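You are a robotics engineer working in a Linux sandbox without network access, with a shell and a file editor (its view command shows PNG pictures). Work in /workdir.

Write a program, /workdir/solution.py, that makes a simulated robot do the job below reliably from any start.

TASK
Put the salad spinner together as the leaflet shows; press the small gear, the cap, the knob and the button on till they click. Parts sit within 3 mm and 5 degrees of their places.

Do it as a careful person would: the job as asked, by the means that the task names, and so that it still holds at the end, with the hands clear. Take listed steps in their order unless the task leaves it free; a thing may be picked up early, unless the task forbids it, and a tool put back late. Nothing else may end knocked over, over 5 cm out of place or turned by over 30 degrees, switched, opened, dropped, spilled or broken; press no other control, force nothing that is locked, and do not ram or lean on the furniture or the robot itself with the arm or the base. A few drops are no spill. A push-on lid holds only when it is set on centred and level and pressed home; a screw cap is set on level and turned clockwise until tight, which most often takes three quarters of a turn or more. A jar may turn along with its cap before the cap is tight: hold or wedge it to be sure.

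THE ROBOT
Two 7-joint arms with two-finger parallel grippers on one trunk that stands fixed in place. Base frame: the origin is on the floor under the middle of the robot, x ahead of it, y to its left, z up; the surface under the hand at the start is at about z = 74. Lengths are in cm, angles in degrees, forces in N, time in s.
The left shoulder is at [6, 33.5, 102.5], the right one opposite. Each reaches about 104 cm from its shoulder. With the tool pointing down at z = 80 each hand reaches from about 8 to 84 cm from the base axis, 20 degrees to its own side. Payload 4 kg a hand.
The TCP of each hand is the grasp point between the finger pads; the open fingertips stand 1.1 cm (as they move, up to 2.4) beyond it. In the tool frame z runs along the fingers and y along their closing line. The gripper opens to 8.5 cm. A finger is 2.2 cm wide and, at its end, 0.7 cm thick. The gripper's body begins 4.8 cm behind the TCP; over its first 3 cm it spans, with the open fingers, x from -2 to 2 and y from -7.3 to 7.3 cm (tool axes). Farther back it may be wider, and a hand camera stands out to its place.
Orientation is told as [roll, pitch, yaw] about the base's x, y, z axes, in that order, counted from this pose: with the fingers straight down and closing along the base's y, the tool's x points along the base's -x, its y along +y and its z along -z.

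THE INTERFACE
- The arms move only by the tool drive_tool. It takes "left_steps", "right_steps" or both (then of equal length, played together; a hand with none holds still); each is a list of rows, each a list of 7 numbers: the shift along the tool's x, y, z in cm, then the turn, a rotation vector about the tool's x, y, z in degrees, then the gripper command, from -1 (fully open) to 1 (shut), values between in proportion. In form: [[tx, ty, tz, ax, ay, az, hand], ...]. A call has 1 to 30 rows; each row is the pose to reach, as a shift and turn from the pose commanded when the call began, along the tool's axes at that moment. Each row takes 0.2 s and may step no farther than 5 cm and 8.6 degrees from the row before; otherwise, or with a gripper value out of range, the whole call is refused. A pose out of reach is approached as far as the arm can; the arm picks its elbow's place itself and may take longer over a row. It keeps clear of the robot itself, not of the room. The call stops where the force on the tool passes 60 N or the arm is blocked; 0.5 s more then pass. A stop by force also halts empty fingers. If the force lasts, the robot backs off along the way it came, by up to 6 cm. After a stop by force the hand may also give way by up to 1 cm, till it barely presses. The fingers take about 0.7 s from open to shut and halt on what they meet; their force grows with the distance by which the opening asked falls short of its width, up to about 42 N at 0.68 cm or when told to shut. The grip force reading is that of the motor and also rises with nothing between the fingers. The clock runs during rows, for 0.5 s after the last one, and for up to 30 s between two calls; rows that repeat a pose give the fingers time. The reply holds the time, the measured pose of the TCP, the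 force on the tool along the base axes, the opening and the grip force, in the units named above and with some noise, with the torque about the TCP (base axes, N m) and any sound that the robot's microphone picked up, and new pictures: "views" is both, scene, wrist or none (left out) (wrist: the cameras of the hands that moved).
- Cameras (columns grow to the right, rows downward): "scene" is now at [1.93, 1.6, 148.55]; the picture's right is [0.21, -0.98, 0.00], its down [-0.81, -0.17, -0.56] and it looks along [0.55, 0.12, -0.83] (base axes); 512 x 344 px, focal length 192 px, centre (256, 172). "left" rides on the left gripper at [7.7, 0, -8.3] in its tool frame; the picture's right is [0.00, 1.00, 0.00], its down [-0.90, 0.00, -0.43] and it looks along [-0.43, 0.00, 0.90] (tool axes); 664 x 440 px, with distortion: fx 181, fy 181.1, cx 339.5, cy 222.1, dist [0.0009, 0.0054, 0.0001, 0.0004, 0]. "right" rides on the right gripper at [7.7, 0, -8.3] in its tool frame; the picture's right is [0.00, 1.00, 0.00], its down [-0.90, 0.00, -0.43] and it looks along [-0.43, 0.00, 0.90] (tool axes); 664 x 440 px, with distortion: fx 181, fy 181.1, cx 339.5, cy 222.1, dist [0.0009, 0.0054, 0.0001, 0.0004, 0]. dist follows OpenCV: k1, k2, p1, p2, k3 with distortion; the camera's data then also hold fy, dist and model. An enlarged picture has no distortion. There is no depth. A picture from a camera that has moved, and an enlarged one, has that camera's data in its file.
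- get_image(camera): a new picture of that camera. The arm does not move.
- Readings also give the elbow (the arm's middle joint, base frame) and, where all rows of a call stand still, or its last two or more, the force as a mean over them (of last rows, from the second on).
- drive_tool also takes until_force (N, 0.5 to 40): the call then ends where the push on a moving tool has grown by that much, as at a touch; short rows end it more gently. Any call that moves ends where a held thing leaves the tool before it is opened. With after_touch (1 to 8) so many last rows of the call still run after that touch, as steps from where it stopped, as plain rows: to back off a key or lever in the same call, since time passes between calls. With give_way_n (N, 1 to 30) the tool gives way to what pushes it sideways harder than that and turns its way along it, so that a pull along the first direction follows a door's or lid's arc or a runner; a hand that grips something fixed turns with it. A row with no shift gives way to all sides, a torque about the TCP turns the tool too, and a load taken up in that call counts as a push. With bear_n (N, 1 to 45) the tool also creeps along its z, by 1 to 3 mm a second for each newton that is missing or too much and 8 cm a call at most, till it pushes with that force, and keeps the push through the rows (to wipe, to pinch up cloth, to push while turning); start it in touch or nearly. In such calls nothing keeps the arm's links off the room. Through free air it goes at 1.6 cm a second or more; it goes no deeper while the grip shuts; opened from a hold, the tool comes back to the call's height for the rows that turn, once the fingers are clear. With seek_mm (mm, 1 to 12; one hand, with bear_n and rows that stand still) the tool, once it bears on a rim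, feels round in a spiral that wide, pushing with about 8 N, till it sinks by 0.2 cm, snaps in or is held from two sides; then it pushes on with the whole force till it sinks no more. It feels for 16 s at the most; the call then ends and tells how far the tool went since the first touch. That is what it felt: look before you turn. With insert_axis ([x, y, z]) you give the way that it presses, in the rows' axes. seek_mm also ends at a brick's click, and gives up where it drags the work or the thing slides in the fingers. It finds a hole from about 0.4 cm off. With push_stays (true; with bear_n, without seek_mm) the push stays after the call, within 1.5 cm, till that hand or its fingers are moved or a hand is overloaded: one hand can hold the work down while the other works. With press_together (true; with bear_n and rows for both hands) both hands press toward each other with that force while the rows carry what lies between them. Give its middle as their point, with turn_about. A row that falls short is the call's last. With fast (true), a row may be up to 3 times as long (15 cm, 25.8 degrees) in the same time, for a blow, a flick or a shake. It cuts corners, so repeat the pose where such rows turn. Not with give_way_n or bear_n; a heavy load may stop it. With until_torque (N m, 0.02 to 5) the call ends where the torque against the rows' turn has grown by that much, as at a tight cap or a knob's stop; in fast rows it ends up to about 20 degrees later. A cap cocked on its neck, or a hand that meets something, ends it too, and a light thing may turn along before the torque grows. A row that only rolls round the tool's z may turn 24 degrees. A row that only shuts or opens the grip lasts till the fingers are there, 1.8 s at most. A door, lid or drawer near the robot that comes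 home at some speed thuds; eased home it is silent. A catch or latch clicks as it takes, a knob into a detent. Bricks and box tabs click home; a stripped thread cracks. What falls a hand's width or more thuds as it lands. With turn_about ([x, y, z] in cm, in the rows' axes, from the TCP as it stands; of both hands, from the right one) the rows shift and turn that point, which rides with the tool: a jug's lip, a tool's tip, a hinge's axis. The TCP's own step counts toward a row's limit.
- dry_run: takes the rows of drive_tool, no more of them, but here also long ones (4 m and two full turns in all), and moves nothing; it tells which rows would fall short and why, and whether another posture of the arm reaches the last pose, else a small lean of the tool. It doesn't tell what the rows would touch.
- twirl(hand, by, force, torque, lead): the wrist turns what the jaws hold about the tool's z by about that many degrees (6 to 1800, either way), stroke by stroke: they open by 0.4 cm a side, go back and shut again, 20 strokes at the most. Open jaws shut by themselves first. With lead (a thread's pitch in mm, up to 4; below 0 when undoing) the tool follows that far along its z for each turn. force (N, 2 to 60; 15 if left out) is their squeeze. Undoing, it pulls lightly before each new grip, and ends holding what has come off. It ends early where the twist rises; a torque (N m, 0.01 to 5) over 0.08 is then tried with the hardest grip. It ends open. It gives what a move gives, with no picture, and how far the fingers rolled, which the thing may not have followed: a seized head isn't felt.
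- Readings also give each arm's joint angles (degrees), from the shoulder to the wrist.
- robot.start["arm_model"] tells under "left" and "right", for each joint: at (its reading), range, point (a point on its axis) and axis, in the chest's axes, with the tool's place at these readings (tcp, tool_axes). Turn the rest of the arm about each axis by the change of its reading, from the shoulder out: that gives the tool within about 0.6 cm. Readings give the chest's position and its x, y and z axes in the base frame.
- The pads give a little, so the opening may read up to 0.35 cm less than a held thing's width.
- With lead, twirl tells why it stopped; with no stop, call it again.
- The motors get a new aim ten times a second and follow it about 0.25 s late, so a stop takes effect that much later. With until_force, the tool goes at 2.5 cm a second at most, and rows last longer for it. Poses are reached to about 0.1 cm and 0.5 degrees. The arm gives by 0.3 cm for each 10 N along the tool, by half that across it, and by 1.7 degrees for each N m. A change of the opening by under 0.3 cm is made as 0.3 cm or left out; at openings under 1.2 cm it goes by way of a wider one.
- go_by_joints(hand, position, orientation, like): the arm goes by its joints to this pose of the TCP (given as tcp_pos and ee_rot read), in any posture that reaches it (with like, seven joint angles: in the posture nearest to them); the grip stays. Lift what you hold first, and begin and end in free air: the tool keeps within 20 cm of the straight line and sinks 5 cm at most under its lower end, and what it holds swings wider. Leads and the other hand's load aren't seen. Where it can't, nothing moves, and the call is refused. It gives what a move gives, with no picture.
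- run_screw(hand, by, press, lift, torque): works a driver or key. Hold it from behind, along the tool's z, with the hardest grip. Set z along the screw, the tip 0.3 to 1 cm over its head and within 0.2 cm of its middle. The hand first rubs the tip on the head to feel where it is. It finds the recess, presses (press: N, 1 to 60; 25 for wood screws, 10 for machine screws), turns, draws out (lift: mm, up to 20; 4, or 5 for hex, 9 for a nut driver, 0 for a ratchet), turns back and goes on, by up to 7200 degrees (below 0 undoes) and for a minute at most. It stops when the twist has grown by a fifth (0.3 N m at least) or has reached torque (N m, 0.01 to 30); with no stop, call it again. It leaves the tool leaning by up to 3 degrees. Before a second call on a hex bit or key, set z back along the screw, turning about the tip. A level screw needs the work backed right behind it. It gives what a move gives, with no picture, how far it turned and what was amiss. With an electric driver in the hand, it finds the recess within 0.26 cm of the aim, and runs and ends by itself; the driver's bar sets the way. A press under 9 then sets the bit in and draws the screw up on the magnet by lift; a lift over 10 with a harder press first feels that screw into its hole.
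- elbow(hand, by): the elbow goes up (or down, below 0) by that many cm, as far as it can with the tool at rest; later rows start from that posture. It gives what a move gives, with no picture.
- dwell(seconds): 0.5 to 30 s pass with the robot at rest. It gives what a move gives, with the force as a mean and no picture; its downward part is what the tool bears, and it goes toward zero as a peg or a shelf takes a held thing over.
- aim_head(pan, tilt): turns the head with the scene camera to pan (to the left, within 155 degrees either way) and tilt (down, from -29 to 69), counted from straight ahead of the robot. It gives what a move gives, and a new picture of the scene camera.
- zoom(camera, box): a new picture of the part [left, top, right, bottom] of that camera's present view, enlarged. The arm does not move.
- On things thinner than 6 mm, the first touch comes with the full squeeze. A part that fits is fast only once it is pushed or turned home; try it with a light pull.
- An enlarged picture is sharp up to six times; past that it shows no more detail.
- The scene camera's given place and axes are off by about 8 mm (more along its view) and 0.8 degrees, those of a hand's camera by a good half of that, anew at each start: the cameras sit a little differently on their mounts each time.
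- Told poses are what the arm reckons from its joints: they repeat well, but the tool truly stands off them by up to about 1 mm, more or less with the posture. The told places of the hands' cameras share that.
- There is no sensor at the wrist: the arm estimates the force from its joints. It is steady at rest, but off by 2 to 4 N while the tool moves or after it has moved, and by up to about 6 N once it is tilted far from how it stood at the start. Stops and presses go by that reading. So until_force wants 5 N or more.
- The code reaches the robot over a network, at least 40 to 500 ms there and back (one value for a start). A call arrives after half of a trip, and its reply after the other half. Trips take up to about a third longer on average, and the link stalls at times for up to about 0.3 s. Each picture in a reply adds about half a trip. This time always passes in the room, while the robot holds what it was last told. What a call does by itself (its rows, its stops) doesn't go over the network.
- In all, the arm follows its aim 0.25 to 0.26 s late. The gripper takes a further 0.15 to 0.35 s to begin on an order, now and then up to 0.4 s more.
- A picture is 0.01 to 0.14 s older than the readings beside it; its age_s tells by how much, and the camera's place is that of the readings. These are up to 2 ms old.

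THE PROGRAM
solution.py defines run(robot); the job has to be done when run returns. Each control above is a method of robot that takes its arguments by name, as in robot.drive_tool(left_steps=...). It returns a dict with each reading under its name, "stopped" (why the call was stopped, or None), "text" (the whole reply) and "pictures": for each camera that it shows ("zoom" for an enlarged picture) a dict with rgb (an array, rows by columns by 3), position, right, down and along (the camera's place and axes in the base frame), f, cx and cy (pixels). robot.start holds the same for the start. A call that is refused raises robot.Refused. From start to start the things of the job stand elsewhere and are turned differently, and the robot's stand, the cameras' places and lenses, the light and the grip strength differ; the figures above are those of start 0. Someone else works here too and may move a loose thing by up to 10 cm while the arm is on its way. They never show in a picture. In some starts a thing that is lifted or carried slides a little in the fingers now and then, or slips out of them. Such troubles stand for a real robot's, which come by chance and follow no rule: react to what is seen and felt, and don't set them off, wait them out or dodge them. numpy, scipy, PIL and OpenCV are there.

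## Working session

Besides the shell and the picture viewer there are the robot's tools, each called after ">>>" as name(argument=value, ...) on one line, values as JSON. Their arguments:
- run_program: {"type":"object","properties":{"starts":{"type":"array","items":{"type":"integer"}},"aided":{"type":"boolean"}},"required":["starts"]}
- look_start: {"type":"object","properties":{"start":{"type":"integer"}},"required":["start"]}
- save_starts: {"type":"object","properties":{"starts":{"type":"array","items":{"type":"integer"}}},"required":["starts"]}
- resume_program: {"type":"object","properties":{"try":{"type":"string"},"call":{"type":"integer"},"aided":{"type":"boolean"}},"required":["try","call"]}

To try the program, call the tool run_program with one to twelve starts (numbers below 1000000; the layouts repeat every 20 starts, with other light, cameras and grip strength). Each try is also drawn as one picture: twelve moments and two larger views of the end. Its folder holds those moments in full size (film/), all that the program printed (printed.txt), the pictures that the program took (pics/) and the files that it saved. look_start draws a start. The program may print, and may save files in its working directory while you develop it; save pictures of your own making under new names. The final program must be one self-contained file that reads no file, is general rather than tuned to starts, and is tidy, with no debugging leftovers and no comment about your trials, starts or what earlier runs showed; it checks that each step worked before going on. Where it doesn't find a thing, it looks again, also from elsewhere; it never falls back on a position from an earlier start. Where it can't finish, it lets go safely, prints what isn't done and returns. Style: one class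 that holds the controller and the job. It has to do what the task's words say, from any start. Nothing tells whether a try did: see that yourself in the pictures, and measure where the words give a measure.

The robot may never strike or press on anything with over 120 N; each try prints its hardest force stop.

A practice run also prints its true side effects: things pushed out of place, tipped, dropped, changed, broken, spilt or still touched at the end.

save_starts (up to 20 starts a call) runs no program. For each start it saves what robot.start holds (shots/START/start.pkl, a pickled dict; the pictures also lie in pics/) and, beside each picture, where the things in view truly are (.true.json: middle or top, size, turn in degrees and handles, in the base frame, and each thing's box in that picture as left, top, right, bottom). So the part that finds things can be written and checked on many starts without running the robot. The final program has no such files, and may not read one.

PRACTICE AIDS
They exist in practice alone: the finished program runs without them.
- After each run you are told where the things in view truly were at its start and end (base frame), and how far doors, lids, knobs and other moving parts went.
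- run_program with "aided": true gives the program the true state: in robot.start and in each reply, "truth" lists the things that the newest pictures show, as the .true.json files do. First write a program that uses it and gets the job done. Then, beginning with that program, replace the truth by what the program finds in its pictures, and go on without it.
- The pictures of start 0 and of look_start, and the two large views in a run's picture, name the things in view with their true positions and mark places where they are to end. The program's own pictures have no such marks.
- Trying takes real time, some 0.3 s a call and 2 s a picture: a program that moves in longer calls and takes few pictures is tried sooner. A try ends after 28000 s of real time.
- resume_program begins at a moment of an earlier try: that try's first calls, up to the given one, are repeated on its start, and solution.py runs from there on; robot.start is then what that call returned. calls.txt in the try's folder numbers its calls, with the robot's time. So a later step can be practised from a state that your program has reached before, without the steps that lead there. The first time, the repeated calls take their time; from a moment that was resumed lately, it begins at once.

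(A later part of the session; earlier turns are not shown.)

```bash
cd /workdir; cat dev/inj_c.py; for r in runs/035_*; do echo $r; grep -h "crank" $r/trace.txt | grep -E "ANGLE|crank set|MISHAP|INJECT" | sed -E 's/\[[^]]*\]//g' | cut -c1-110; done
```

```text
_D=D
class D(_D):
    _done=False
    def set_crank(s,name):
        if not s._done:
            s._done=True; global CRANK_ANGLE
            rng=np.random.default_rng(int(abs(s.where['bowl'].p[1])*1000)); d=rng.choice([-1,1])*rng.uniform(4.5,8)
            CRANK_ANGLE+=d; k=s.where['knob']; _p('INJECT crank',round(d,1))
            try: super().set_crank(name)
            finally: CRANK_ANGLE-=d; s.crank_is_set=False; s.where['knob']=k
            return
        return super().set_crank(name)
runs/035_start701
425 l INJECT crank -6.7
435 l   crank knob  t0.2 y-173 sup 0.65 57/80 err  T0 ANGLE 5.4 true -2.0
446 l crank set False true err now -6.0
455 l   crank knob  t0.2 y-173 sup 0.88 90/102 err  T0 ANGLE -5.7 true -6.0
468 l crank set False true err now -4.0
479 l   crank knob  t0.1 y0 sup 0.85 94/110 err  T0 ANGLE -4.4 true -4.0
489 l crank set False true err now -1.0
500 l   crank knob  t0.2 y0 sup 0.84 72/85 err  T0 ANGLE 0.8 true -1.0
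500 l crank set True true err now -1.0
runs/035_start704
502 r INJECT crank 5.6
512 r   crank knob  t0.3 y-25 sup 0.79 80/94 err  T0 ANGLE -5.4 true 0.0
522 r crank set False true err now 1.0
532 r   crank knob  t0.2 y-26 sup 0.79 87/107 err  T0 ANGLE 2.0 true 1.0
532 r crank set True true err now 1.0
runs/035_start706
427 l INJECT crank -6.9
437 l   crank knob  t0.2 y-69 sup 0.87 94/106 err  T0 ANGLE 7.2 true -1.0
447 l crank set False true err now -6.0
456 l   crank knob  t0.4 y-69 sup 0.70 62/80 err  T0 ANGLE -6.2 true -6.0
466 l crank set False true err now -1.0
476 l   crank knob  t0.1 y1 sup 0.82 90/108 err  T0 ANGLE -0.6 true -1.0
476 l crank set True true err now -1.0
runs/035_start708
497 l INJECT crank -4.6
507 l   crank knob  t0.7 y6 sup 0.65 56/83 err  T0 ANGLE 5.8 true 1.0
519 l crank set False true err now -4.0
529 l   crank knob  t1.9 y6 sup 0.33 44/100 err  T0 ANGLE -3.8 true -4.0
529 l crank set False true err now -4.0
529 l MISHAP RuntimeError: the crank could not be measured @  
542 r   crank knob  t1.2 y6 sup 0.16 49/96 err  T0 ANGLE -0.0 true -4.0
542 r crank set False true err now -4.0
542 r MISHAP RuntimeError: the crank could not be measured @  
556 r   crank knob  t0.6 y7 sup 0.35 69/116 err  T0 ANGLE -3.2 true -4.0
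556 r crank set False true err now -4.0
556 r MISHAP RuntimeError: the crank could not be measured @  
568 l   crank knob  t4.8 y6 sup 0.45 48/91 err  T0 ANGLE -3.2 true -4.0
568 l crank set False true err now -4.0
568 l MISHAP RuntimeError: the crank could not be measured @  
581 l   crank knob  t1.1 y6 sup 0.72 62/85 err  T0 ANGLE -4.3 true -4.0
591 l crank set False true err now -3.0
601 l   crank knob  t0.9 y1 sup 0.71 50/67 err  T0 ANGLE -3.9 true -3.0
611 l crank set False true err now -5.0
621 l   crank knob  t0.3 y0 sup 0.77 69/86 err  T0 ANGLE -6.3 true -5.0
631 l crank set False true err now -4.0
640 l   crank knob  t0.7 y-0 sup 0.70 61/84 err  T0 ANGLE -3.5 true -4.0
652 l crank set False true err now -4.0
662 l   crank knob  t1.0 y0 sup 0.76 66/85 err  T0 ANGLE -3.6 true -4.0
676 l crank set False true err now -3.0
686 l   crank knob  t0.8 y0 sup 0.72 50/67 err  T0 ANGLE -2.9 true -3.0
699 l crank set False true err now -3.0
709 l   crank knob  t0.1 y0 sup 0.77 68/87 err  T0 ANGLE -2.3 true -3.0
709 l crank set True true err now -3.0
runs/035_start711
493 l INJECT crank 4.6
503 l   crank knob  t0.6 y159 sup 0.70 62/87 err  T0 ANGLE -3.9 true 1.0
515 l crank set False true err now 4.0
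525 l   crank knob  t0.3 y160 sup 0.75 56/75 err  T0 ANGLE 3.7 true 4.0
535 l crank set False true err now 3.0
546 l   crank knob  t0.5 y0 sup 0.64 64/90 err  T0 ANGLE 0.7 true 3.0
546 l crank set True true err now 3.0
runs/035_start714
499 l INJECT crank 7.5
509 l   crank knob  t0.4 y74 sup 0.82 72/86 err  T0 ANGLE -10.4 true -3.0
519 l crank set False true err now 2.0
529 l   crank knob  t0.2 y75 sup 0.82 67/79 err  T0 ANGLE 2.8 true 2.0
529 l crank set True true err now 2.0
runs/035_start717
553 l INJECT crank -4.8
563 l   crank knob  t0.3 y4 sup 0.75 85/106 err  T0 ANGLE 3.2 true -1.0
576 l crank set False true err now -5.0
585 l   crank knob  t0.1 y5 sup 0.84 84/98 err  T0 ANGLE -5.4 true -5.0
595 l crank set False true err now -2.0
606 l   crank knob  t0.1 y0 sup 0.80 91/112 err  T0 ANGLE -0.2 true -2.0
606 l crank set True true err now -2.0
runs/035_start719
471 r INJECT crank 6.0
481 r   crank knob  t0.4 y97 sup 0.76 64/84 err  T0 ANGLE -4.6 true 1.0
494 r crank set False true err now 2.0
504 r   crank knob  t0.2 y97 sup 0.78 72/91 err  T0 ANGLE 2.9 true 2.0
515 r crank set False true err now -1.0
525 r   crank knob  t0.1 y-0 sup 0.77 68/82 err  T0 ANGLE -2.3 true -1.0
525 r crank set True true err now -1.0
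```

```bash
cd /workdir; cat src/b_shapes.py src/n_seeing.py
```

```text
# ---------------------------------------------------------------------------------------- parts
BLANK, ROUND, SHARP = range(3)


def lathe(*profile, at=0.0, clear=False):
    """A solid of revolution about the vertical through (at, 0).

    The profile lists (radius, height) with the material on its left.  A ROUND corner shows only
    as an outline, a BLANK one gives no usable edge.  A clear solid hides nothing.
    """
    kinds = np.array([(*corner, SHARP)[2] if corner[0] else BLANK for corner in profile])
    return SimpleNamespace(corners=np.array([corner[:2] for corner in profile], float), kinds=kinds,
                           at=np.array([at, 0.0, 0.0]), clear=clear)


POST_X, SOCKET_X, PIN_X = 5.0, -5.5, 2.65
SHAPES = {
    "bowl": [
        lathe((1.8, 0.4, BLANK), (1.8, 0.9), (0.45, 0.9), (0.45, 1.98), (0.15, 2.28), (0, 2.28)),
        lathe((5.8, 0), (6.8, 0, BLANK), (6.8, 0.45), (9.2, 10.6), (8.9, 10.6), clear=True)],
    "basket": [
        lathe((0, 0), (6.0, 0), (7.78, 8.0), (7.46, 8.0), (5.8, 0.6, BLANK), (1.1, 0.6, BLANK),
              (1.1, 7.56), (0.5, 7.56), (0.5, 11.2), (0.3, 11.4), (0, 11.4))],
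    "cover": [
        lathe((0.57, 0, BLANK), (7.9, 0, BLANK), (7.9, 0.25), (1.5, 0.25), (1.5, 1.4), (0.57, 1.4),
              (0.57, 0, BLANK))],
    "lid": [
        lathe((0.6, 0.8, BLANK), (8.8, 0.8, BLANK), (9.6, 0.8), (9.6, 2.3), (9.25, 2.3),
              (9.25, 1.1), (0.6, 1.1), (0.6, 0.8, BLANK)),
        lathe((0.6, 1.1), (0.6, 3.75), (0.45, 3.9), (0, 3.9), at=POST_X),
        lathe((1.4, 1.1), (1.4, 1.8), (1.04, 1.8), (1.04, 1.1), (0, 1.1), at=SOCKET_X)],
    "large gear": [
        lathe((0.65, 0, BLANK), (3.8, 0, BLANK), (3.8, 0.8, BLANK), (1.35, 0.8), (1.35, 1.8),
              (0.65, 1.8), (0.65, 0, BLANK)),
        lathe((0.4, 0.8), (0.4, 2.15), (0.25, 2.3), (0, 2.3), at=PIN_X)],
    "small gear": [
        lathe((0, 1.3), (0.565, 1.3, BLANK), (0.565, 0), (1.15, 0, BLANK), (1.15, 0.8, BLANK),
              (0.95, 0.8), (0.95, 1.94, ROUND), (0.89, 2.04), (0, 2.1))],
    "cap": [
        lathe((0, 1.0), (0.645, 1.0, BLANK), (0.645, 0.1), (0.745, 0), (1.1, 0),
              (1.1, 1.3, ROUND), (1.04, 1.44), (0, 1.5))],
    "knob": [
        lathe((0, 1.5), (0.445, 1.5, BLANK), (0.445, 0.1), (0.545, 0), (1.05, 0),
              (1.05, 3.18, ROUND), (0.985, 3.34), (0, 3.4))],
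    "button": [
        lathe((0, 0), (0.9, 0), (1.0, 0.1), (1.0, 1.95, ROUND), (0.93, 2.11, ROUND),
              (0.84, 2.18, ROUND), (0, 2.2))],
}

# A part shows as a patch of its colour with this radius at this height.
Part = namedtuple("Part", "colour patch patch_height radius height")
PARTS = {
    "bowl": Part("white", 1.5, 0.9, 9.2, 10.6),
    "basket": Part("grey", 8.3, 4.8, 7.8, 11.4),
    "cover": Part("yellow", 7.0, 0.3, 7.9, 1.4),
    "lid": Part("green", 8.5, 1.7, 9.6, 3.9),
    "small gear": Part("white", 1.0, 1.9, 1.3, 2.1),
    "large gear": Part("white", 3.3, 1.5, 3.9, 2.3),
    "cap": Part("black", 1.1, 1.2, 1.1, 1.5),
    "knob": Part("green", 1.3, 1.4, 1.05, 3.4),
    "button": Part("red", 1.1, 1.4, 1.0, 2.2),
}

SURVEY_ORDER = ("lid", "cover", "basket", "bowl", "knob", "button", "cap", "large gear", "small gear")

# The upright cylinder of each part that the pads take; the fingertips stay above its low end.
Band = namedtuple("Band", "x radius low high")
BANDS = {
    "basket": Band(0, 0.5, 8.4, 11.2),
    "cover": Band(0, 1.5, 0.42, 1.4),
    "lid": Band(POST_X, 0.6, 1.35, 3.75),
    "small gear": Band(0, 0.95, 0.95, 1.95),
    "large gear": Band(0, 1.35, 0.95, 1.8),
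    "cap": Band(0, 1.1, 0.25, 1.35),
    "knob": Band(0, 1.05, 0.8, 3.2),
    "button": Band(0, 1.0, 0.88, 2.0),
}
TEETH = {"small gear": Band(0, 1.28, 0.0, 0.8)}

# The leaflet's steps: the part below, the seat on it and how deep the two go into each other.
Step = namedtuple("Step", "base seat depth clicks")
STEPS = {
    "basket": Step("bowl", (0, 0, 1.0), 1.3, False),
    "cover": Step("basket", (0, 0, 8.05), 3.35, False),
    "lid": Step("cover", (0, 0, 0.75), 1.8, False),
    "small gear": Step("basket", (0, 0, 9.92), 1.48, True),
    "large gear": Step("lid", (POST_X, 0, 1.1), 2.8, False),
    "cap": Step("large gear", (0, 0, 1.8), 1.0, True),
    "knob": Step("large gear", (PIN_X, 0, 0.8), 1.5, True),
    "button": Step("lid", (SOCKET_X, 0, 1.1), 0.7, True),
}
CRANK, CRANK_ANGLE, CRANK_LEEWAY = "large gear", -60.0, 2.8
ROLLING_PARTS = ("knob", "cap", "button")

# The play beside each pad and the gap to other things that a grasp is to leave, in order of choice.
ROOMY = ((0.6, 0.8), (0.6, 0.3))
TIGHT = ((0.4, 0.2), (0.35, 0.02))

# The cost of each roll and pitch of the tool against a part's axis: for a grasp that can take the
# part to its seat, for one that can stand it up, and for one that can only lay it down.
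DIRECT = {(0, 0): 0, (0, 12): 0.8, (0, 24): 1.6}
STANDING = {(0, 0): 0, (0, 25): 0.2, (0, 45): 0.3, (0, 55): 0.3, (0, 65): 0.4, (0, 75): 0.9, (0, 85): 1.2}
LYING = {(0, 90): 0, (0, 115): 0, (0, 135): 0, (0, 145): 0, (0, 155): 0}
BY_THE_ENDS = {(90, 0): 0.5}

PRESS_LIMIT = 52.0
STROKE = 6.0
MOST_ATTEMPTS = 24
MOST_MISHAPS = 14
MOST_PLACES = 12


def surface_points(shape, spacing):
    points = []
    for solid in shape:
        for a, b in zip(solid.corners[:-1], solid.corners[1:]):
            for radius, height in np.linspace(a, b, int(np.linalg.norm(b - a) / spacing) + 2):
                angle = np.linspace(0, 2 * np.pi, int(2 * np.pi * radius / spacing) + 2)[1:]
                points.append(solid.at + np.column_stack(
                    [radius * np.cos(angle), radius * np.sin(angle), np.full(len(angle), height)]))
    return np.vstack(points)


SURFACES = {name: surface_points(SHAPES[name], 0.6 if part.radius > 5 else 0.25)
            for name, part in PARTS.items()}


    # -------------------------------------------------------------------------------- cameras
    @staticmethod
    def lens_of(picture, carrier):
        """A camera's data in the frame that carries it."""
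        axes = np.array([picture["right"], picture["down"], picture["along"]], float)
        return SimpleNamespace(eye=local(carrier, picture["position"]), axes=axes @ carrier.R,
                               f=picture["f"], centre=np.array([picture["cx"], picture["cy"]]),
                               size=np.array(picture["rgb"].shape[1::-1], float))

    def look(self, centre, radius, camera=None):
        """An enlarged picture of the ball about the centre, as far as the camera sees it."""
        camera = camera or self.hand
        lens, tool = self.lens[camera], self.tool() if camera in SIDE else None
        middle = (np.asarray(centre) if tool is None else local(tool, centre)) - lens.eye
        ball = middle @ lens.axes.T + radius * np.array([[1, 0, 0], [0, 1, 0], [-1, 0, 0], [0, -1, 0]])
        pixels = np.clip(ball[:, :2] / np.maximum(ball[:, 2:], 1.0) * lens.f + lens.centre, 0, lens.size)
        low, high = pixels.min(axis=0), pixels.max(axis=0)
        half = lens.size / 2 * min(max(*(1.15 * (high - low) / lens.size), 1 / MAX_ZOOM), 1)
        mid = np.clip((low + high) / 2, half, lens.size - half)
        box = [int(round(v)) for v in (*(mid - half), *(mid + half))]
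        picture = self.robot.zoom(camera=camera, box=box)["pictures"]["zoom"]
        return make_view(picture, self.mount[camera], tool, self.opening())

    def view_from(self, tool):
        """What the hand camera's view would be with the tool in this frame, without a picture."""
        lens = self.lens[self.hand]
        return SimpleNamespace(**{**vars(lens), "eye": place(tool, lens.eye), "axes": lens.axes @ tool.R.T},
                               tool=tool, opening=self.opening())

    def others(self, *names):
        """The shapes and frames of the measured parts that may hide some of these."""
        return [(SHAPES[other], frame) for other, frame in self.standing(*names).items()
                if other in self.measured and np.linalg.norm(frame.p - self.where[names[0]].p) < 25]

    def viewpoints(self, name, distance, R=None, twist=None):
        """Two tool frames that show the part well and from far apart."""
        part, lens, middle = PARTS[name], self.lens[self.hand], middle_of(name, self.where[name])
        obstacles, others = self.obstacles(), self.others(name)
        if R is None:
            twist = twist or (90, 125, 55, 160)[self.attempt % 4]
            yaw = azimuth(middle[:2] - SHOULDER[self.hand]) + SIDE[self.hand] * twist
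            R = tool_frame([0, 0, 0, 0, 0, yaw]).R
        probes = middle + (part.height / 2 + 0.1) * UP + np.array(
            [share * part.radius * heading(angle) for share in (0.3, 1.05) for angle in range(0, 360, 30)])
        options = []
        for extra, slant, bearing in itertools.product((0, 4, 9, 15), (14, 27, 40), range(0, 360, 30)):
            way = turn_z(bearing) @ turn([0, np.radians(slant), 0]) @ UP
            eye = middle + (distance + extra) * way
            tool = Frame(R, eye - R @ lens.eye)
            if reaches(self.hand, tool) and self.is_free(tool, obstacles, 2.5):
                view = self.view_from(tool)
                margin = in_picture(view, project(view, probes), 40).mean()
                seen = in_sight(view, probes, others).mean()
                options.append((seen + 0.3 * margin - 0.012 * extra, way, tool))
        if len(options) < 2:
            return []
        pair = max(itertools.combinations(options, 2), key=lambda pair: pair[0][0] + pair[1][0]
                   - max(pair[0][1] @ pair[1][1], 0.55) * 1.5)
        return sorted((tool for _, _, tool in pair), key=lambda t: np.linalg.norm(t.p - self.tool().p))

    def views_of(self, name, doubt, distance=None, **attitude):
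        """Two pictures of the part, whose place is known within the doubt; none if it is too far."""
        part, views = PARTS[name], []
        radius = np.hypot(part.radius, part.height / 2)
        for tool in self.viewpoints(name, distance or 16 + 1.1 * radius, **attitude):
            self.travel(tool, within=1.0)
            views.append(self.look(middle_of(name, self.where[name]), radius + doubt))
        return views

    # ---------------------------------------------------------------------------------- finding
    def survey(self):
        """Look over the table with the head camera; give the possible places of every part."""
        self.rest()
        picture = self.robot.aim_head(pan=0, tilt=56)["pictures"]["scene"]
        self.lens["scene"] = self.lens_of(picture, upright(0, 0, 0))
        wide = make_view(picture, self.mount["scene"])
        views = [wide] + [self.look([48, y, TABLE], 25, "scene") for y in (-28, 30)]
        plan = plan_view(views, wood_colour(wide))
        leaflet = leaflet_area(plan)
        self.leaflet, self.table = leaflet_points(leaflet), table_area(plan) & ~leaflet
        found = {}
        for name in SURVEY_ORDER:
            small = [frames[0].p for other, frames in found.items() if frames and is_small(other)]
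            near = np.median(small, axis=0) if small else None
            found[name] = sightings(plan, name, self.table, self.where, near)
            if name == "bowl" and len(found[name]) > 1 and not self.built:
                view = self.look(np.mean([frame.p for frame in found[name]], axis=0), 25, "scene")
                found[name].sort(key=lambda frame: -merit(fit_large([view], "bowl", frame)))
            if found[name] and name not in self.measured and name not in self.built:
                self.where[name] = found[name][0]
        return found

    def scan(self, point):
        """Look down on the table about the point with the hand camera."""
        outward = point[:2] - SHOULDER[self.hand]
        span, yaw = np.linalg.norm(outward), azimuth(outward) + SIDE[self.hand] * 90
        R = tool_frame([0, 0, 0, 0, 0, yaw]).R
        eye = np.array([*SHOULDER[self.hand] + np.clip(span, 34, 60) * unit(outward), TABLE + 29])
        tool, obstacles = Frame(R, eye - R @ self.lens[self.hand].eye), self.obstacles()
        while not self.is_free(tool, obstacles, 3.0) and tool.p[2] < 112:
            tool = moved(tool, UP)
        self.travel(tool, within=1.0)
        view = self.look([*point[:2], TABLE], 20)
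        self.wood.setdefault(self.hand, wood_colour(view))
        return view

    def places_in(self, view, name, point):
        """Where the view suggests that the part is, on the table or on top of the spinner."""
        wood, known = self.wood[self.hand], self.standing(name)
        if name in self.built:
            return sightings(plan_view([view], wood, self.where[name].p[2]), name, self.table, {}, point)
        found = sightings(plan_view([view], wood), name, self.table, known, point)
        if self.built and not self.blends_in(name):
            deck, radius = self.deck(), PARTS["lid"].radius
            spinner = np.linalg.norm(MAP_GRID - deck[:2], axis=2) < radius
            above = [frame for frame in sightings(plan_view([view], wood, deck[2]), name, spinner, known)
                     if np.linalg.norm(frame.p - deck) < radius]
            found = above + found if np.linalg.norm((point - deck)[:2]) < radius else found + above
        return found

    def blends_in(self, name):
        """Whether the part could lie on the lid without showing by its colour."""
        return "lid" in self.built and name not in self.built and PARTS[name].colour == PARTS["lid"].colour

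    def places_on_lid(self, name):
        self.use_nearest(self.where["lid"].p)
        views = self.views_of("lid", 1.0)
        return views and outline_sightings(views, self.wood[self.hand], name, self.spinner_shape(),
                                           self.where["lid"])

    def points_to_search(self, name):
        if name in self.where:
            yield self.where[name].p
        for frame in self.survey()[name]:
            yield frame.p
        last = self.where[name].p if name in self.where else self.tool().p
        yield from sorted((np.array([x, y, TABLE]) for x in (36, 62) for y in (-34, -8, 18, 44)),
                          key=lambda point: np.linalg.norm(point - last))

    def places_to_try(self, name, any_hand):
        """Places where the part may be, from views ever farther afield."""
        for count, point in enumerate(self.points_to_search(name)):
            if any_hand:
                self.use_nearest(point)
            yield from self.places_in(self.scan(point), name, point)
            if count == 0 and self.blends_in(name):
                yield from self.places_on_lid(name)

    def search(self, name, check, any_hand=True):
        """Look for the part until the check accepts a place."""
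        tried = []
        for frame in self.places_to_try(name, any_hand):
            if all(np.linalg.norm(frame.p - other.p) > 2 for other in tried) and self.has_room(name, frame):
                tried.append(frame)
                before = dict(self.where)
                self.suppose(name, frame)
                if check(name):
                    return
                self.where = before
                if len(tried) == MOST_PLACES:
                    break
        self.mishaps[self.step, self.hand] += 3
        raise RuntimeError(f"the {name} was not found")

    def locate(self, name):
        """Measure the part with the working hand, wherever it is now."""
        if name not in self.where or not self.measure(name):
            self.measured.discard(name)
            self.search(name, self.measure)

    def calibrate(self, name):
        """Find how the hand camera sits on its mount, from a flat part that lies on the table."""
        views = self.views_of(name, 2.5, twist=45)
        views += self.views_of(name, 2.5, distance=20, twist=135)
        views += self.views_of(name, 2.5, twist=225)
        if len(views) < 4:
            return False
        fit = fit_large(views, name, self.where[name], mount=np.zeros(6), **ON_TABLE)
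        if fit.support < 0.45:
            return False
        self.mount[self.hand] = fit.mount
        self.record(name, fit.frame)
        return True

    # -------------------------------------------------------------------------------- measuring
    def top_part(self):
        """The large part that is uppermost on the spinner."""
        return [name for name in self.built if PARTS[name].radius > 5][-1]

    def deck(self):
        return deck_of(self.top_part(), self.where[self.top_part()])

    def suppose(self, name, frame):
        """Take the part to be in this frame; the parts built together with it move along."""
        if name in self.built:
            old, new = (upright(*f.p[:2], 0, azimuth(f.R[:, 0])) for f in (self.where[name], frame))
            motion = compose(new, inverse(old))
            self.where.update({other: compose(motion, self.where[other]) for other in self.built})
        self.where[name] = frame

    def record(self, name, frame):
        self.suppose(name, frame)
        self.measured.add(name)

    def measure(self, name):
        """Fit the part near its recorded place; tell whether the pictures bear the fit out."""
        views = self.views_of(name, 1.5 if name in self.measured else 3.0)
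        if not views:
            return False
        found = []
        for fit in self.fits_of(name, views):
            if is_sound(fit) and fit.confirmed > 38 and self.could_be(name, fit.frame, views):
                found.append(fit)
                if is_sound(fit, 0.7):
                    break
        if found:
            self.record(name, max(found, key=merit).frame)
        return bool(found)

    def has_room(self, name, frame):
        """Whether the part in this frame would be above the table and in front of the leaflet."""
        x, y, _ = middle_of(name, frame)
        foot = self.leaflet[np.abs(self.leaflet[:, 1] - y) < 2, 0].min(initial=np.inf)
        return lowest_point(name, frame) > TABLE - 0.6 and x < foot - 1.5

    def could_be(self, name, frame, views):
        """Whether the part has room in this frame, and its colour there in the views."""
        return self.has_room(name, frame) and (name == "bowl" or 0.25 < colour_share(
            views, self.wood[self.hand], name, frame, self.others(name)))

    def fits_of(self, name, views):
        """Fits of the part to the views: as it is thought to stand, then however it may lie."""
        guess, others, shape = self.where[name], self.others(name), None
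        if name == "bowl":
            yield fit_large(views, name, guess, others, **ON_TABLE)
            return
        if name == "lid" and name in self.built:
            others, shape = self.others(*self.built), self.spinner_shape()
        if not is_small(name):
            yield fit_large(views, name, guess, others, shape=shape)
        elif name in self.measured:
            yield either_end(views, name, guess, others, 0.08)
        if name in self.built:
            yield fit_large(views, name, guess, others, shift=6, rise=0.1, tilt=0.5, shape=shape)
        else:
            middle = middle_of(name, guess)
            for centre in colour_centre(views, self.wood[self.hand], name, middle), middle:
                fit = search_pose(views, name, centre, others)
                ends = fit.frame, end_for_end(name, fit.frame)
                yield fit if is_small(name) else max(
                    (fit_large(views, name, frame, others, 0.5) for frame in ends), key=merit)

    def spinner_shape(self):
        """The uppermost large part with all that is built on it, as one shape in its frame."""
        top = self.top_part()
        return [SimpleNamespace(**{**vars(solid), "at": local(self.where[top], place(frame, solid.at))})
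                for name, frame in self.where.items() if name in self.built[self.built.index(top):]
                for solid in SHAPES[name]]

    def measure_base(self, name, attitude):
        """Measure the built part that this one goes on, with the tool in the given attitude."""
        base, top = STEPS[name].base, self.top_part()
        target = top if base in self.built[:self.built.index(top)] else base
        views = self.views_of(target, 1.5, R=attitude) or self.views_of(target, 1.5)
        whole = views and fit_shape(views, self.spinner_shape(), self.where[top], (1, 1, 0.2, 1, 3), 1.2,
                                    self.others(*self.built))
        if not views or not is_sound(whole):
            self.measured.discard(top)
            raise RuntimeError("the spinner is no longer where it was")
        self.record(top, whole.frame)
        fit = fit_large(views, base, self.where[base], self.others(base), shift=0.15, rise=0.2, tilt=1)
        if is_sound(fit):
            self.where[base] = fit.frame

    def check_spinner(self):
        """Make sure that the spinner has stayed in place, as far as the hand's load lets it be seen."""
        top, load = self.top_part(), (SHAPES[self.held.name], self.where[self.held.name])
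        view = self.look(middle_of(top, self.where[top]), PARTS[top].radius + 2)
        fit = fit_shape([view], self.spinner_shape(), self.where[top], (0.2, 0.2, 0.1, 0.5, 1), 0.2, [load])
        shift = np.linalg.norm(fit.frame.p - self.where[top].p)
        if fit.expected > 40 and (fit.support < 0.42 or shift > 0.7):
            self.measured.discard(top)
            raise RuntimeError("the spinner is no longer where it was")

    def fit_here(self, name, guess, alternatives=()):
        """Fit the part in one picture from where the hand is, else from the alternative guesses."""
        part, others = PARTS[name], self.others(name)
        view = self.look(middle_of(name, guess), np.hypot(part.radius, part.height / 2) + 1.2)

        def fit_from(frame, leeway):
            return fit_shape([view], SHAPES[name], frame, (leeway,) * 3 + (12 * leeway,) * 2, leeway,
                             others, windows=(9, 7, 5, 4, 3, 2))

        near, wider = fit_from(guess, 0.15), [fit_from(guess, 0.9)]
        if not is_sound(near, 0.7):
            wider += [fit_from(frame, 0.45) for frame in alternatives]
        best = max(wider, key=merit)
        return best if merit(best) > merit(near) + 0.05 * near.expected else near
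```

```bash
cd /workdir; cat src/m_motion.py src/z_run.py; cat dev/build.sh; grep -n "crank" dev/dbg.py
```

```text
class SpinnerJob:
    """The controller of both arms and the assembly job.

    One hand works at a time while the other rests.  A step that goes wrong raises RuntimeError;
    the job then frees the hand, looks again and repeats the step.
    """

    def __init__(self, robot):
        self.robot = robot
        self.reading = robot.start
        self.hand = "left"
        self.yaw = {hand: robot.start[hand + "_ee_rot"][2] for hand in SIDE}
        self.grip = {hand: -1.0 for hand in SIDE}
        self.mount = {camera: np.zeros(6) for camera in (*SIDE, "scene")}
        self.lens = {hand: self.lens_of(robot.start["pictures"][hand], self.tool(hand)) for hand in SIDE}
        self.calibrated = set()
        self.wood = {}
        self.table = None
        self.work_area = None
        self.leaflet = np.zeros((0, 3))
        self.where = {}
        self.measured = set()
        self.built = []
        self.clicked = set()
        self.secured = set()
        self.crank_is_set = False
        self.held = None
        self.floor = {}
        self.bumps = []
        self.step = None
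        self.attempt = 0
        self.tries = Counter()
        self.mishaps = Counter()

    # ------------------------------------------------------------------------------- readings
    def pose(self, hand=None):
        hand = hand or self.hand
        return np.array([*self.reading[hand + "_tcp_pos"], *self.reading[hand + "_ee_rot"][:2],
                         self.yaw[hand]], float)

    def tool(self, hand=None):
        return tool_frame(self.pose(hand))

    def opening(self):
        return float(self.reading[self.hand + "_gripper_width"])

    def upward_force(self):
        return float(self.reading[self.hand + "_force"][2])

    def note(self, reply):
        """Keep a reply's readings, with the yaws counted on through whole turns, and its click."""
        self.reading = reply
        for hand in SIDE:
            self.yaw[hand] += wrap(reply[hand + "_ee_rot"][2] - self.yaw[hand])
        if any(sound in str(reply.get("heard")) for sound in ("snap", "click")):
            self.clicked.add(self.step)
        return reply

    # --------------------------------------------------------------------------------- motion
    def rows(self, poses):
        here, rows, last = inverse(self.tool()), [], np.zeros(3)
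        for pose in poses:
            there = compose(here, tool_frame(pose))
            rotvec = Rotation.from_matrix(there.R).as_rotvec(degrees=True)
            other_way = rotvec * (1 - 360 / max(np.linalg.norm(rotvec), 1e-9))
            last = min(rotvec, other_way, key=lambda v: np.linalg.norm(v - last) + 1e3 * (not v.any()))
            rows.append([*map(float, there.p), *map(float, last), self.grip[self.hand]])
        return rows

    def drive(self, rows, **options):
        return self.note(self.robot.drive_tool(**{self.hand + "_steps": rows}, **options))

    def move(self, *poses, step=3.5, **options):
        """Go through the poses along straight lines; tell whether nothing stopped the tool."""
        path = between([self.pose(), *poses], step, 7.5)
        while path:
            turned = np.abs(np.array(path)[:, 3:] - self.pose()[3:]).sum(axis=1)
            count = min([30, *np.flatnonzero(turned > 160)[:1]])
            if self.drive(self.rows(path[:count]), **options)["stopped"]:
                return False
            path = path[count:]
            if path and np.linalg.norm((path[0] - self.pose())[:3]) > 4.8:
                path = between([self.pose(), path[0]], step, 7.5) + path[1:]
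        return True

    def go(self, *poses, within=0.4, **options):
        """Go through the poses in free air and end within so many cm of the last."""
        for _ in range(4):
            if not self.move(*poses, **options):
                raise RuntimeError("a move was stopped: " + self.reading["stopped"])
            miss, poses = np.abs(self.pose() - poses[-1]), poses[-1:]
            if miss[:3].max() < within and miss[3:].max() < 0.2 + 4 * within:
                return
        if miss[:3].max() > 0.4 or miss[3:].max() > 2:
            raise RuntimeError("a pose was out of reach")

    def feel(self, pose, force=7):
        """Creep to the pose until the tool meets something; give the distance that is left."""
        self.move(pose, step=0.25, until_force=force)
        self.check_load()
        return float(np.linalg.norm((self.pose() - pose)[:3]))

    def set_opening(self, width):
        self.grip[self.hand] = float(np.clip(1 - 2 * width / FULL_OPENING, -1, 1))
        self.drive([[0.0] * 6 + [self.grip[self.hand]]] * 3)

    def standing(self, *ignored):
        """The frames of the known parts, but for those named and the one in the hand."""
        ignored = (*ignored, self.held and self.held.name)
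        return {name: frame for name, frame in self.where.items() if name not in ignored}

    def obstacles(self, *ignored):
        """Points on all that stands about."""
        parts = [place(frame, SURFACES[name]) for name, frame in self.standing(*ignored).items()]
        return np.vstack([self.leaflet, np.zeros((1, 3)), *parts])

    def is_free(self, tool, obstacles, margin):
        """Whether the hand and its load keep this far from the obstacles, and above loose parts."""
        tallest = max([1.0 if self.held else 3.3,
                       *(PARTS[name].height for name in self.standing(*self.built))])
        lowest = place(tool, hand_corners(self.opening()))[..., 2].min()
        gap = hand_gap(tool, self.opening(), obstacles)
        if self.held:
            load = compose(tool, self.held.frame)
            lowest = min(lowest, lowest_point(self.held.name, load))
            gap = min(gap, part_gap(self.held.name, load, obstacles))
        return gap > margin and lowest > TABLE + tallest + 1.2

    def route(self, start, goal):
        """The poses that lead from over the start to over the goal, above all obstacles."""
        obstacles = self.obstacles()
        for height in np.arange(max(start[2], goal[2]), 116, 1.5):
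            up, over = raised(self.hand, start, height), raised(self.hand, goal, height)
            path = [up, *between([up, over], 1.5, 7)]
            if all(self.is_free(tool_frame(pose), obstacles, 2.0) for pose in path):
                return self.lowered(path, obstacles, start[2], goal[2]) if self.held else [up, over]
        raise RuntimeError("there is no free way")

    def lowered(self, path, obstacles, first, last):
        """The level path let down as far as the obstacles allow, with gentle slopes."""
        path, index = np.array(path), np.arange(len(path))
        for pose in path:
            below = moved(tool_frame(pose), -0.75 * UP)
            while reaches(self.hand, below) and self.is_free(below, obstacles, 2.0):
                pose[2], below = below.p[2], moved(below, -0.75 * UP)
        path[[0, -1], 2] = np.maximum(path[[0, -1], 2], [first, last])
        path[:, 2] = np.max(path[:, 2] - 2.0 * np.maximum(np.abs(index[:, None] - index) - 1, 0), axis=1)
        return list(path)

    def travel(self, tool, within=0.4):
        """Go to the tool frame over everything in the way, and come down to it with care."""
        shoulder_swung_over = self.reading[self.hand + "_joint angles"][1] < -15
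        if shoulder_swung_over and not self.held:
            self.rest()
        if self.reading[self.hand + "_elbow"][2] < SHOULDER_HEIGHT + 5:
            self.note(self.robot.elbow(hand=self.hand, by=15))
        goal, step = pose_of(self.hand, tool), 1.6 if self.held else 3.5
        path = self.route(self.pose(), goal)
        if path[-1][2] > goal[2] + 0.5:
            self.go(path[0], *path, within=1.0, step=step)
            self.go(goal, within=within, step=1.0, until_force=14)
        else:
            self.go(path[0], *path[:-1], goal, within=within, step=step)

    def can_follow(self, tools):
        """Ask the arm whether it can go from here to each of the tool frames in turn."""
        poses = [self.pose()]
        for tool in tools:
            goal = pose_of(self.hand, tool)
            height = max(poses[-1][2], goal[2]) + 6
            poses += [raised(self.hand, poses[-1], height), raised(self.hand, goal, height), goal]
        reply = self.robot.dry_run(**{self.hand + "_steps": self.rows(between(poses, 100, 45)[:30])})
        return "every row is in reach" in reply["text"]

    def rest(self):
        """Draw the hand back to its side and bring the arm into its usual posture."""
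        rest, shoulder = REST_POSE[self.hand], SHOULDER[self.hand]
        if np.abs(self.pose() - rest).max() < 2:
            return
        for ahead, lift in ((0, 12), (5, 12), (10, 12), (0, 0)):
            here = self.pose() + [ahead, 0, 0, 0, 0, 0]
            above = raised(self.hand, here * [1, 1, 1, 0, 0, 1], max(here[2], rest[2]))
            nearer = np.array([*shoulder + 38 * unit(here[:2] - shoulder), 108, *above[3:]])
            self.move(raised(self.hand, here, min(here[2] + lift, above[2])), above, above, nearer)
            if self.pose()[2] > rest[2] - 3:
                break
        else:
            raise RuntimeError("the hand could not be drawn back")
        self.note(self.robot.go_by_joints(hand=self.hand, position=rest[:3].tolist(),
                                          orientation=rest[3:].tolist(), like=REST_JOINTS))
        self.yaw[self.hand] = rest[5] + wrap(self.yaw[self.hand] - rest[5])

    def use(self, hand):
        """Work with this hand from now on; tell whether that is a change."""
        if hand == self.hand:
            return False
        self.rest()
        self.hand = hand
        return True

    def use_nearest(self, *points):
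        """Change hands if the points are out of easy reach and the other hand is better placed."""
        def strain(hand):
            spans = [np.linalg.norm(point[:2] - SHOULDER[hand]) for point in points]
            return (max(66, *spans, *(90 - span for span in spans)) - (hand == self.hand)
                    + 3 * int(self.mishaps[self.step, hand]))
        return self.use(min(SIDE, key=strain))



def run(robot):
    SpinnerJob(robot).run()
#!/bin/bash
# build.sh [extra dev files] -> solution.py
cd /workdir
python3 - "$@" <<'P'
import glob,sys,re
parts=sorted(glob.glob('src/[a-y]_*.py'))
out=''
for f in parts:
    s=open(f).read().strip('\n')
    out+=('' if not out else '\n\n' if s.startswith('    ') or f.endswith('b_shapes.py') else '\n\n\n')+s
extra=['dev/'+a for a in sys.argv[1:]] or glob.glob('src/z_*.py')
for f in extra: out+='\n\n\n'+open(f).read().strip('\n')
open('solution.py','w').write(out+'\n')
P
python3 -m py_compile solution.py
2:TN={'bowl':'spinner bowl','basket':'spinner basket','cover':'basket cover','lid':'spinner lid','small gear':'small gear','large gear':'large gear','cap':'gear cap','knob':'crank knob','button':'brake button'}
29:    if fr.f_code.co_name=='set_crank':
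31:        _p('  crank',_sh(name,f),'' if name=='cap' else 'ANGLE %.1f true %s'%(wrap(azimuth(_cr[-1]-_cr[-2])-azimuth(_J[0].seat(CRANK).R[:,0])),wrap(T['large gear']['yaw']-T['spinner lid']['yaw']+60) if T else ''))
56:    def set_crank(s,name):
57:        _p('STEP',name,'t',s.reading['t'],'crank'); T=s.robot._T
58:        try: super().set_crank(name)
59:        finally: _p('crank set',s.crank_is_set,'true err now',wrap(T['large gear']['yaw']-T['spinner lid']['yaw']+60) if T else '')
```

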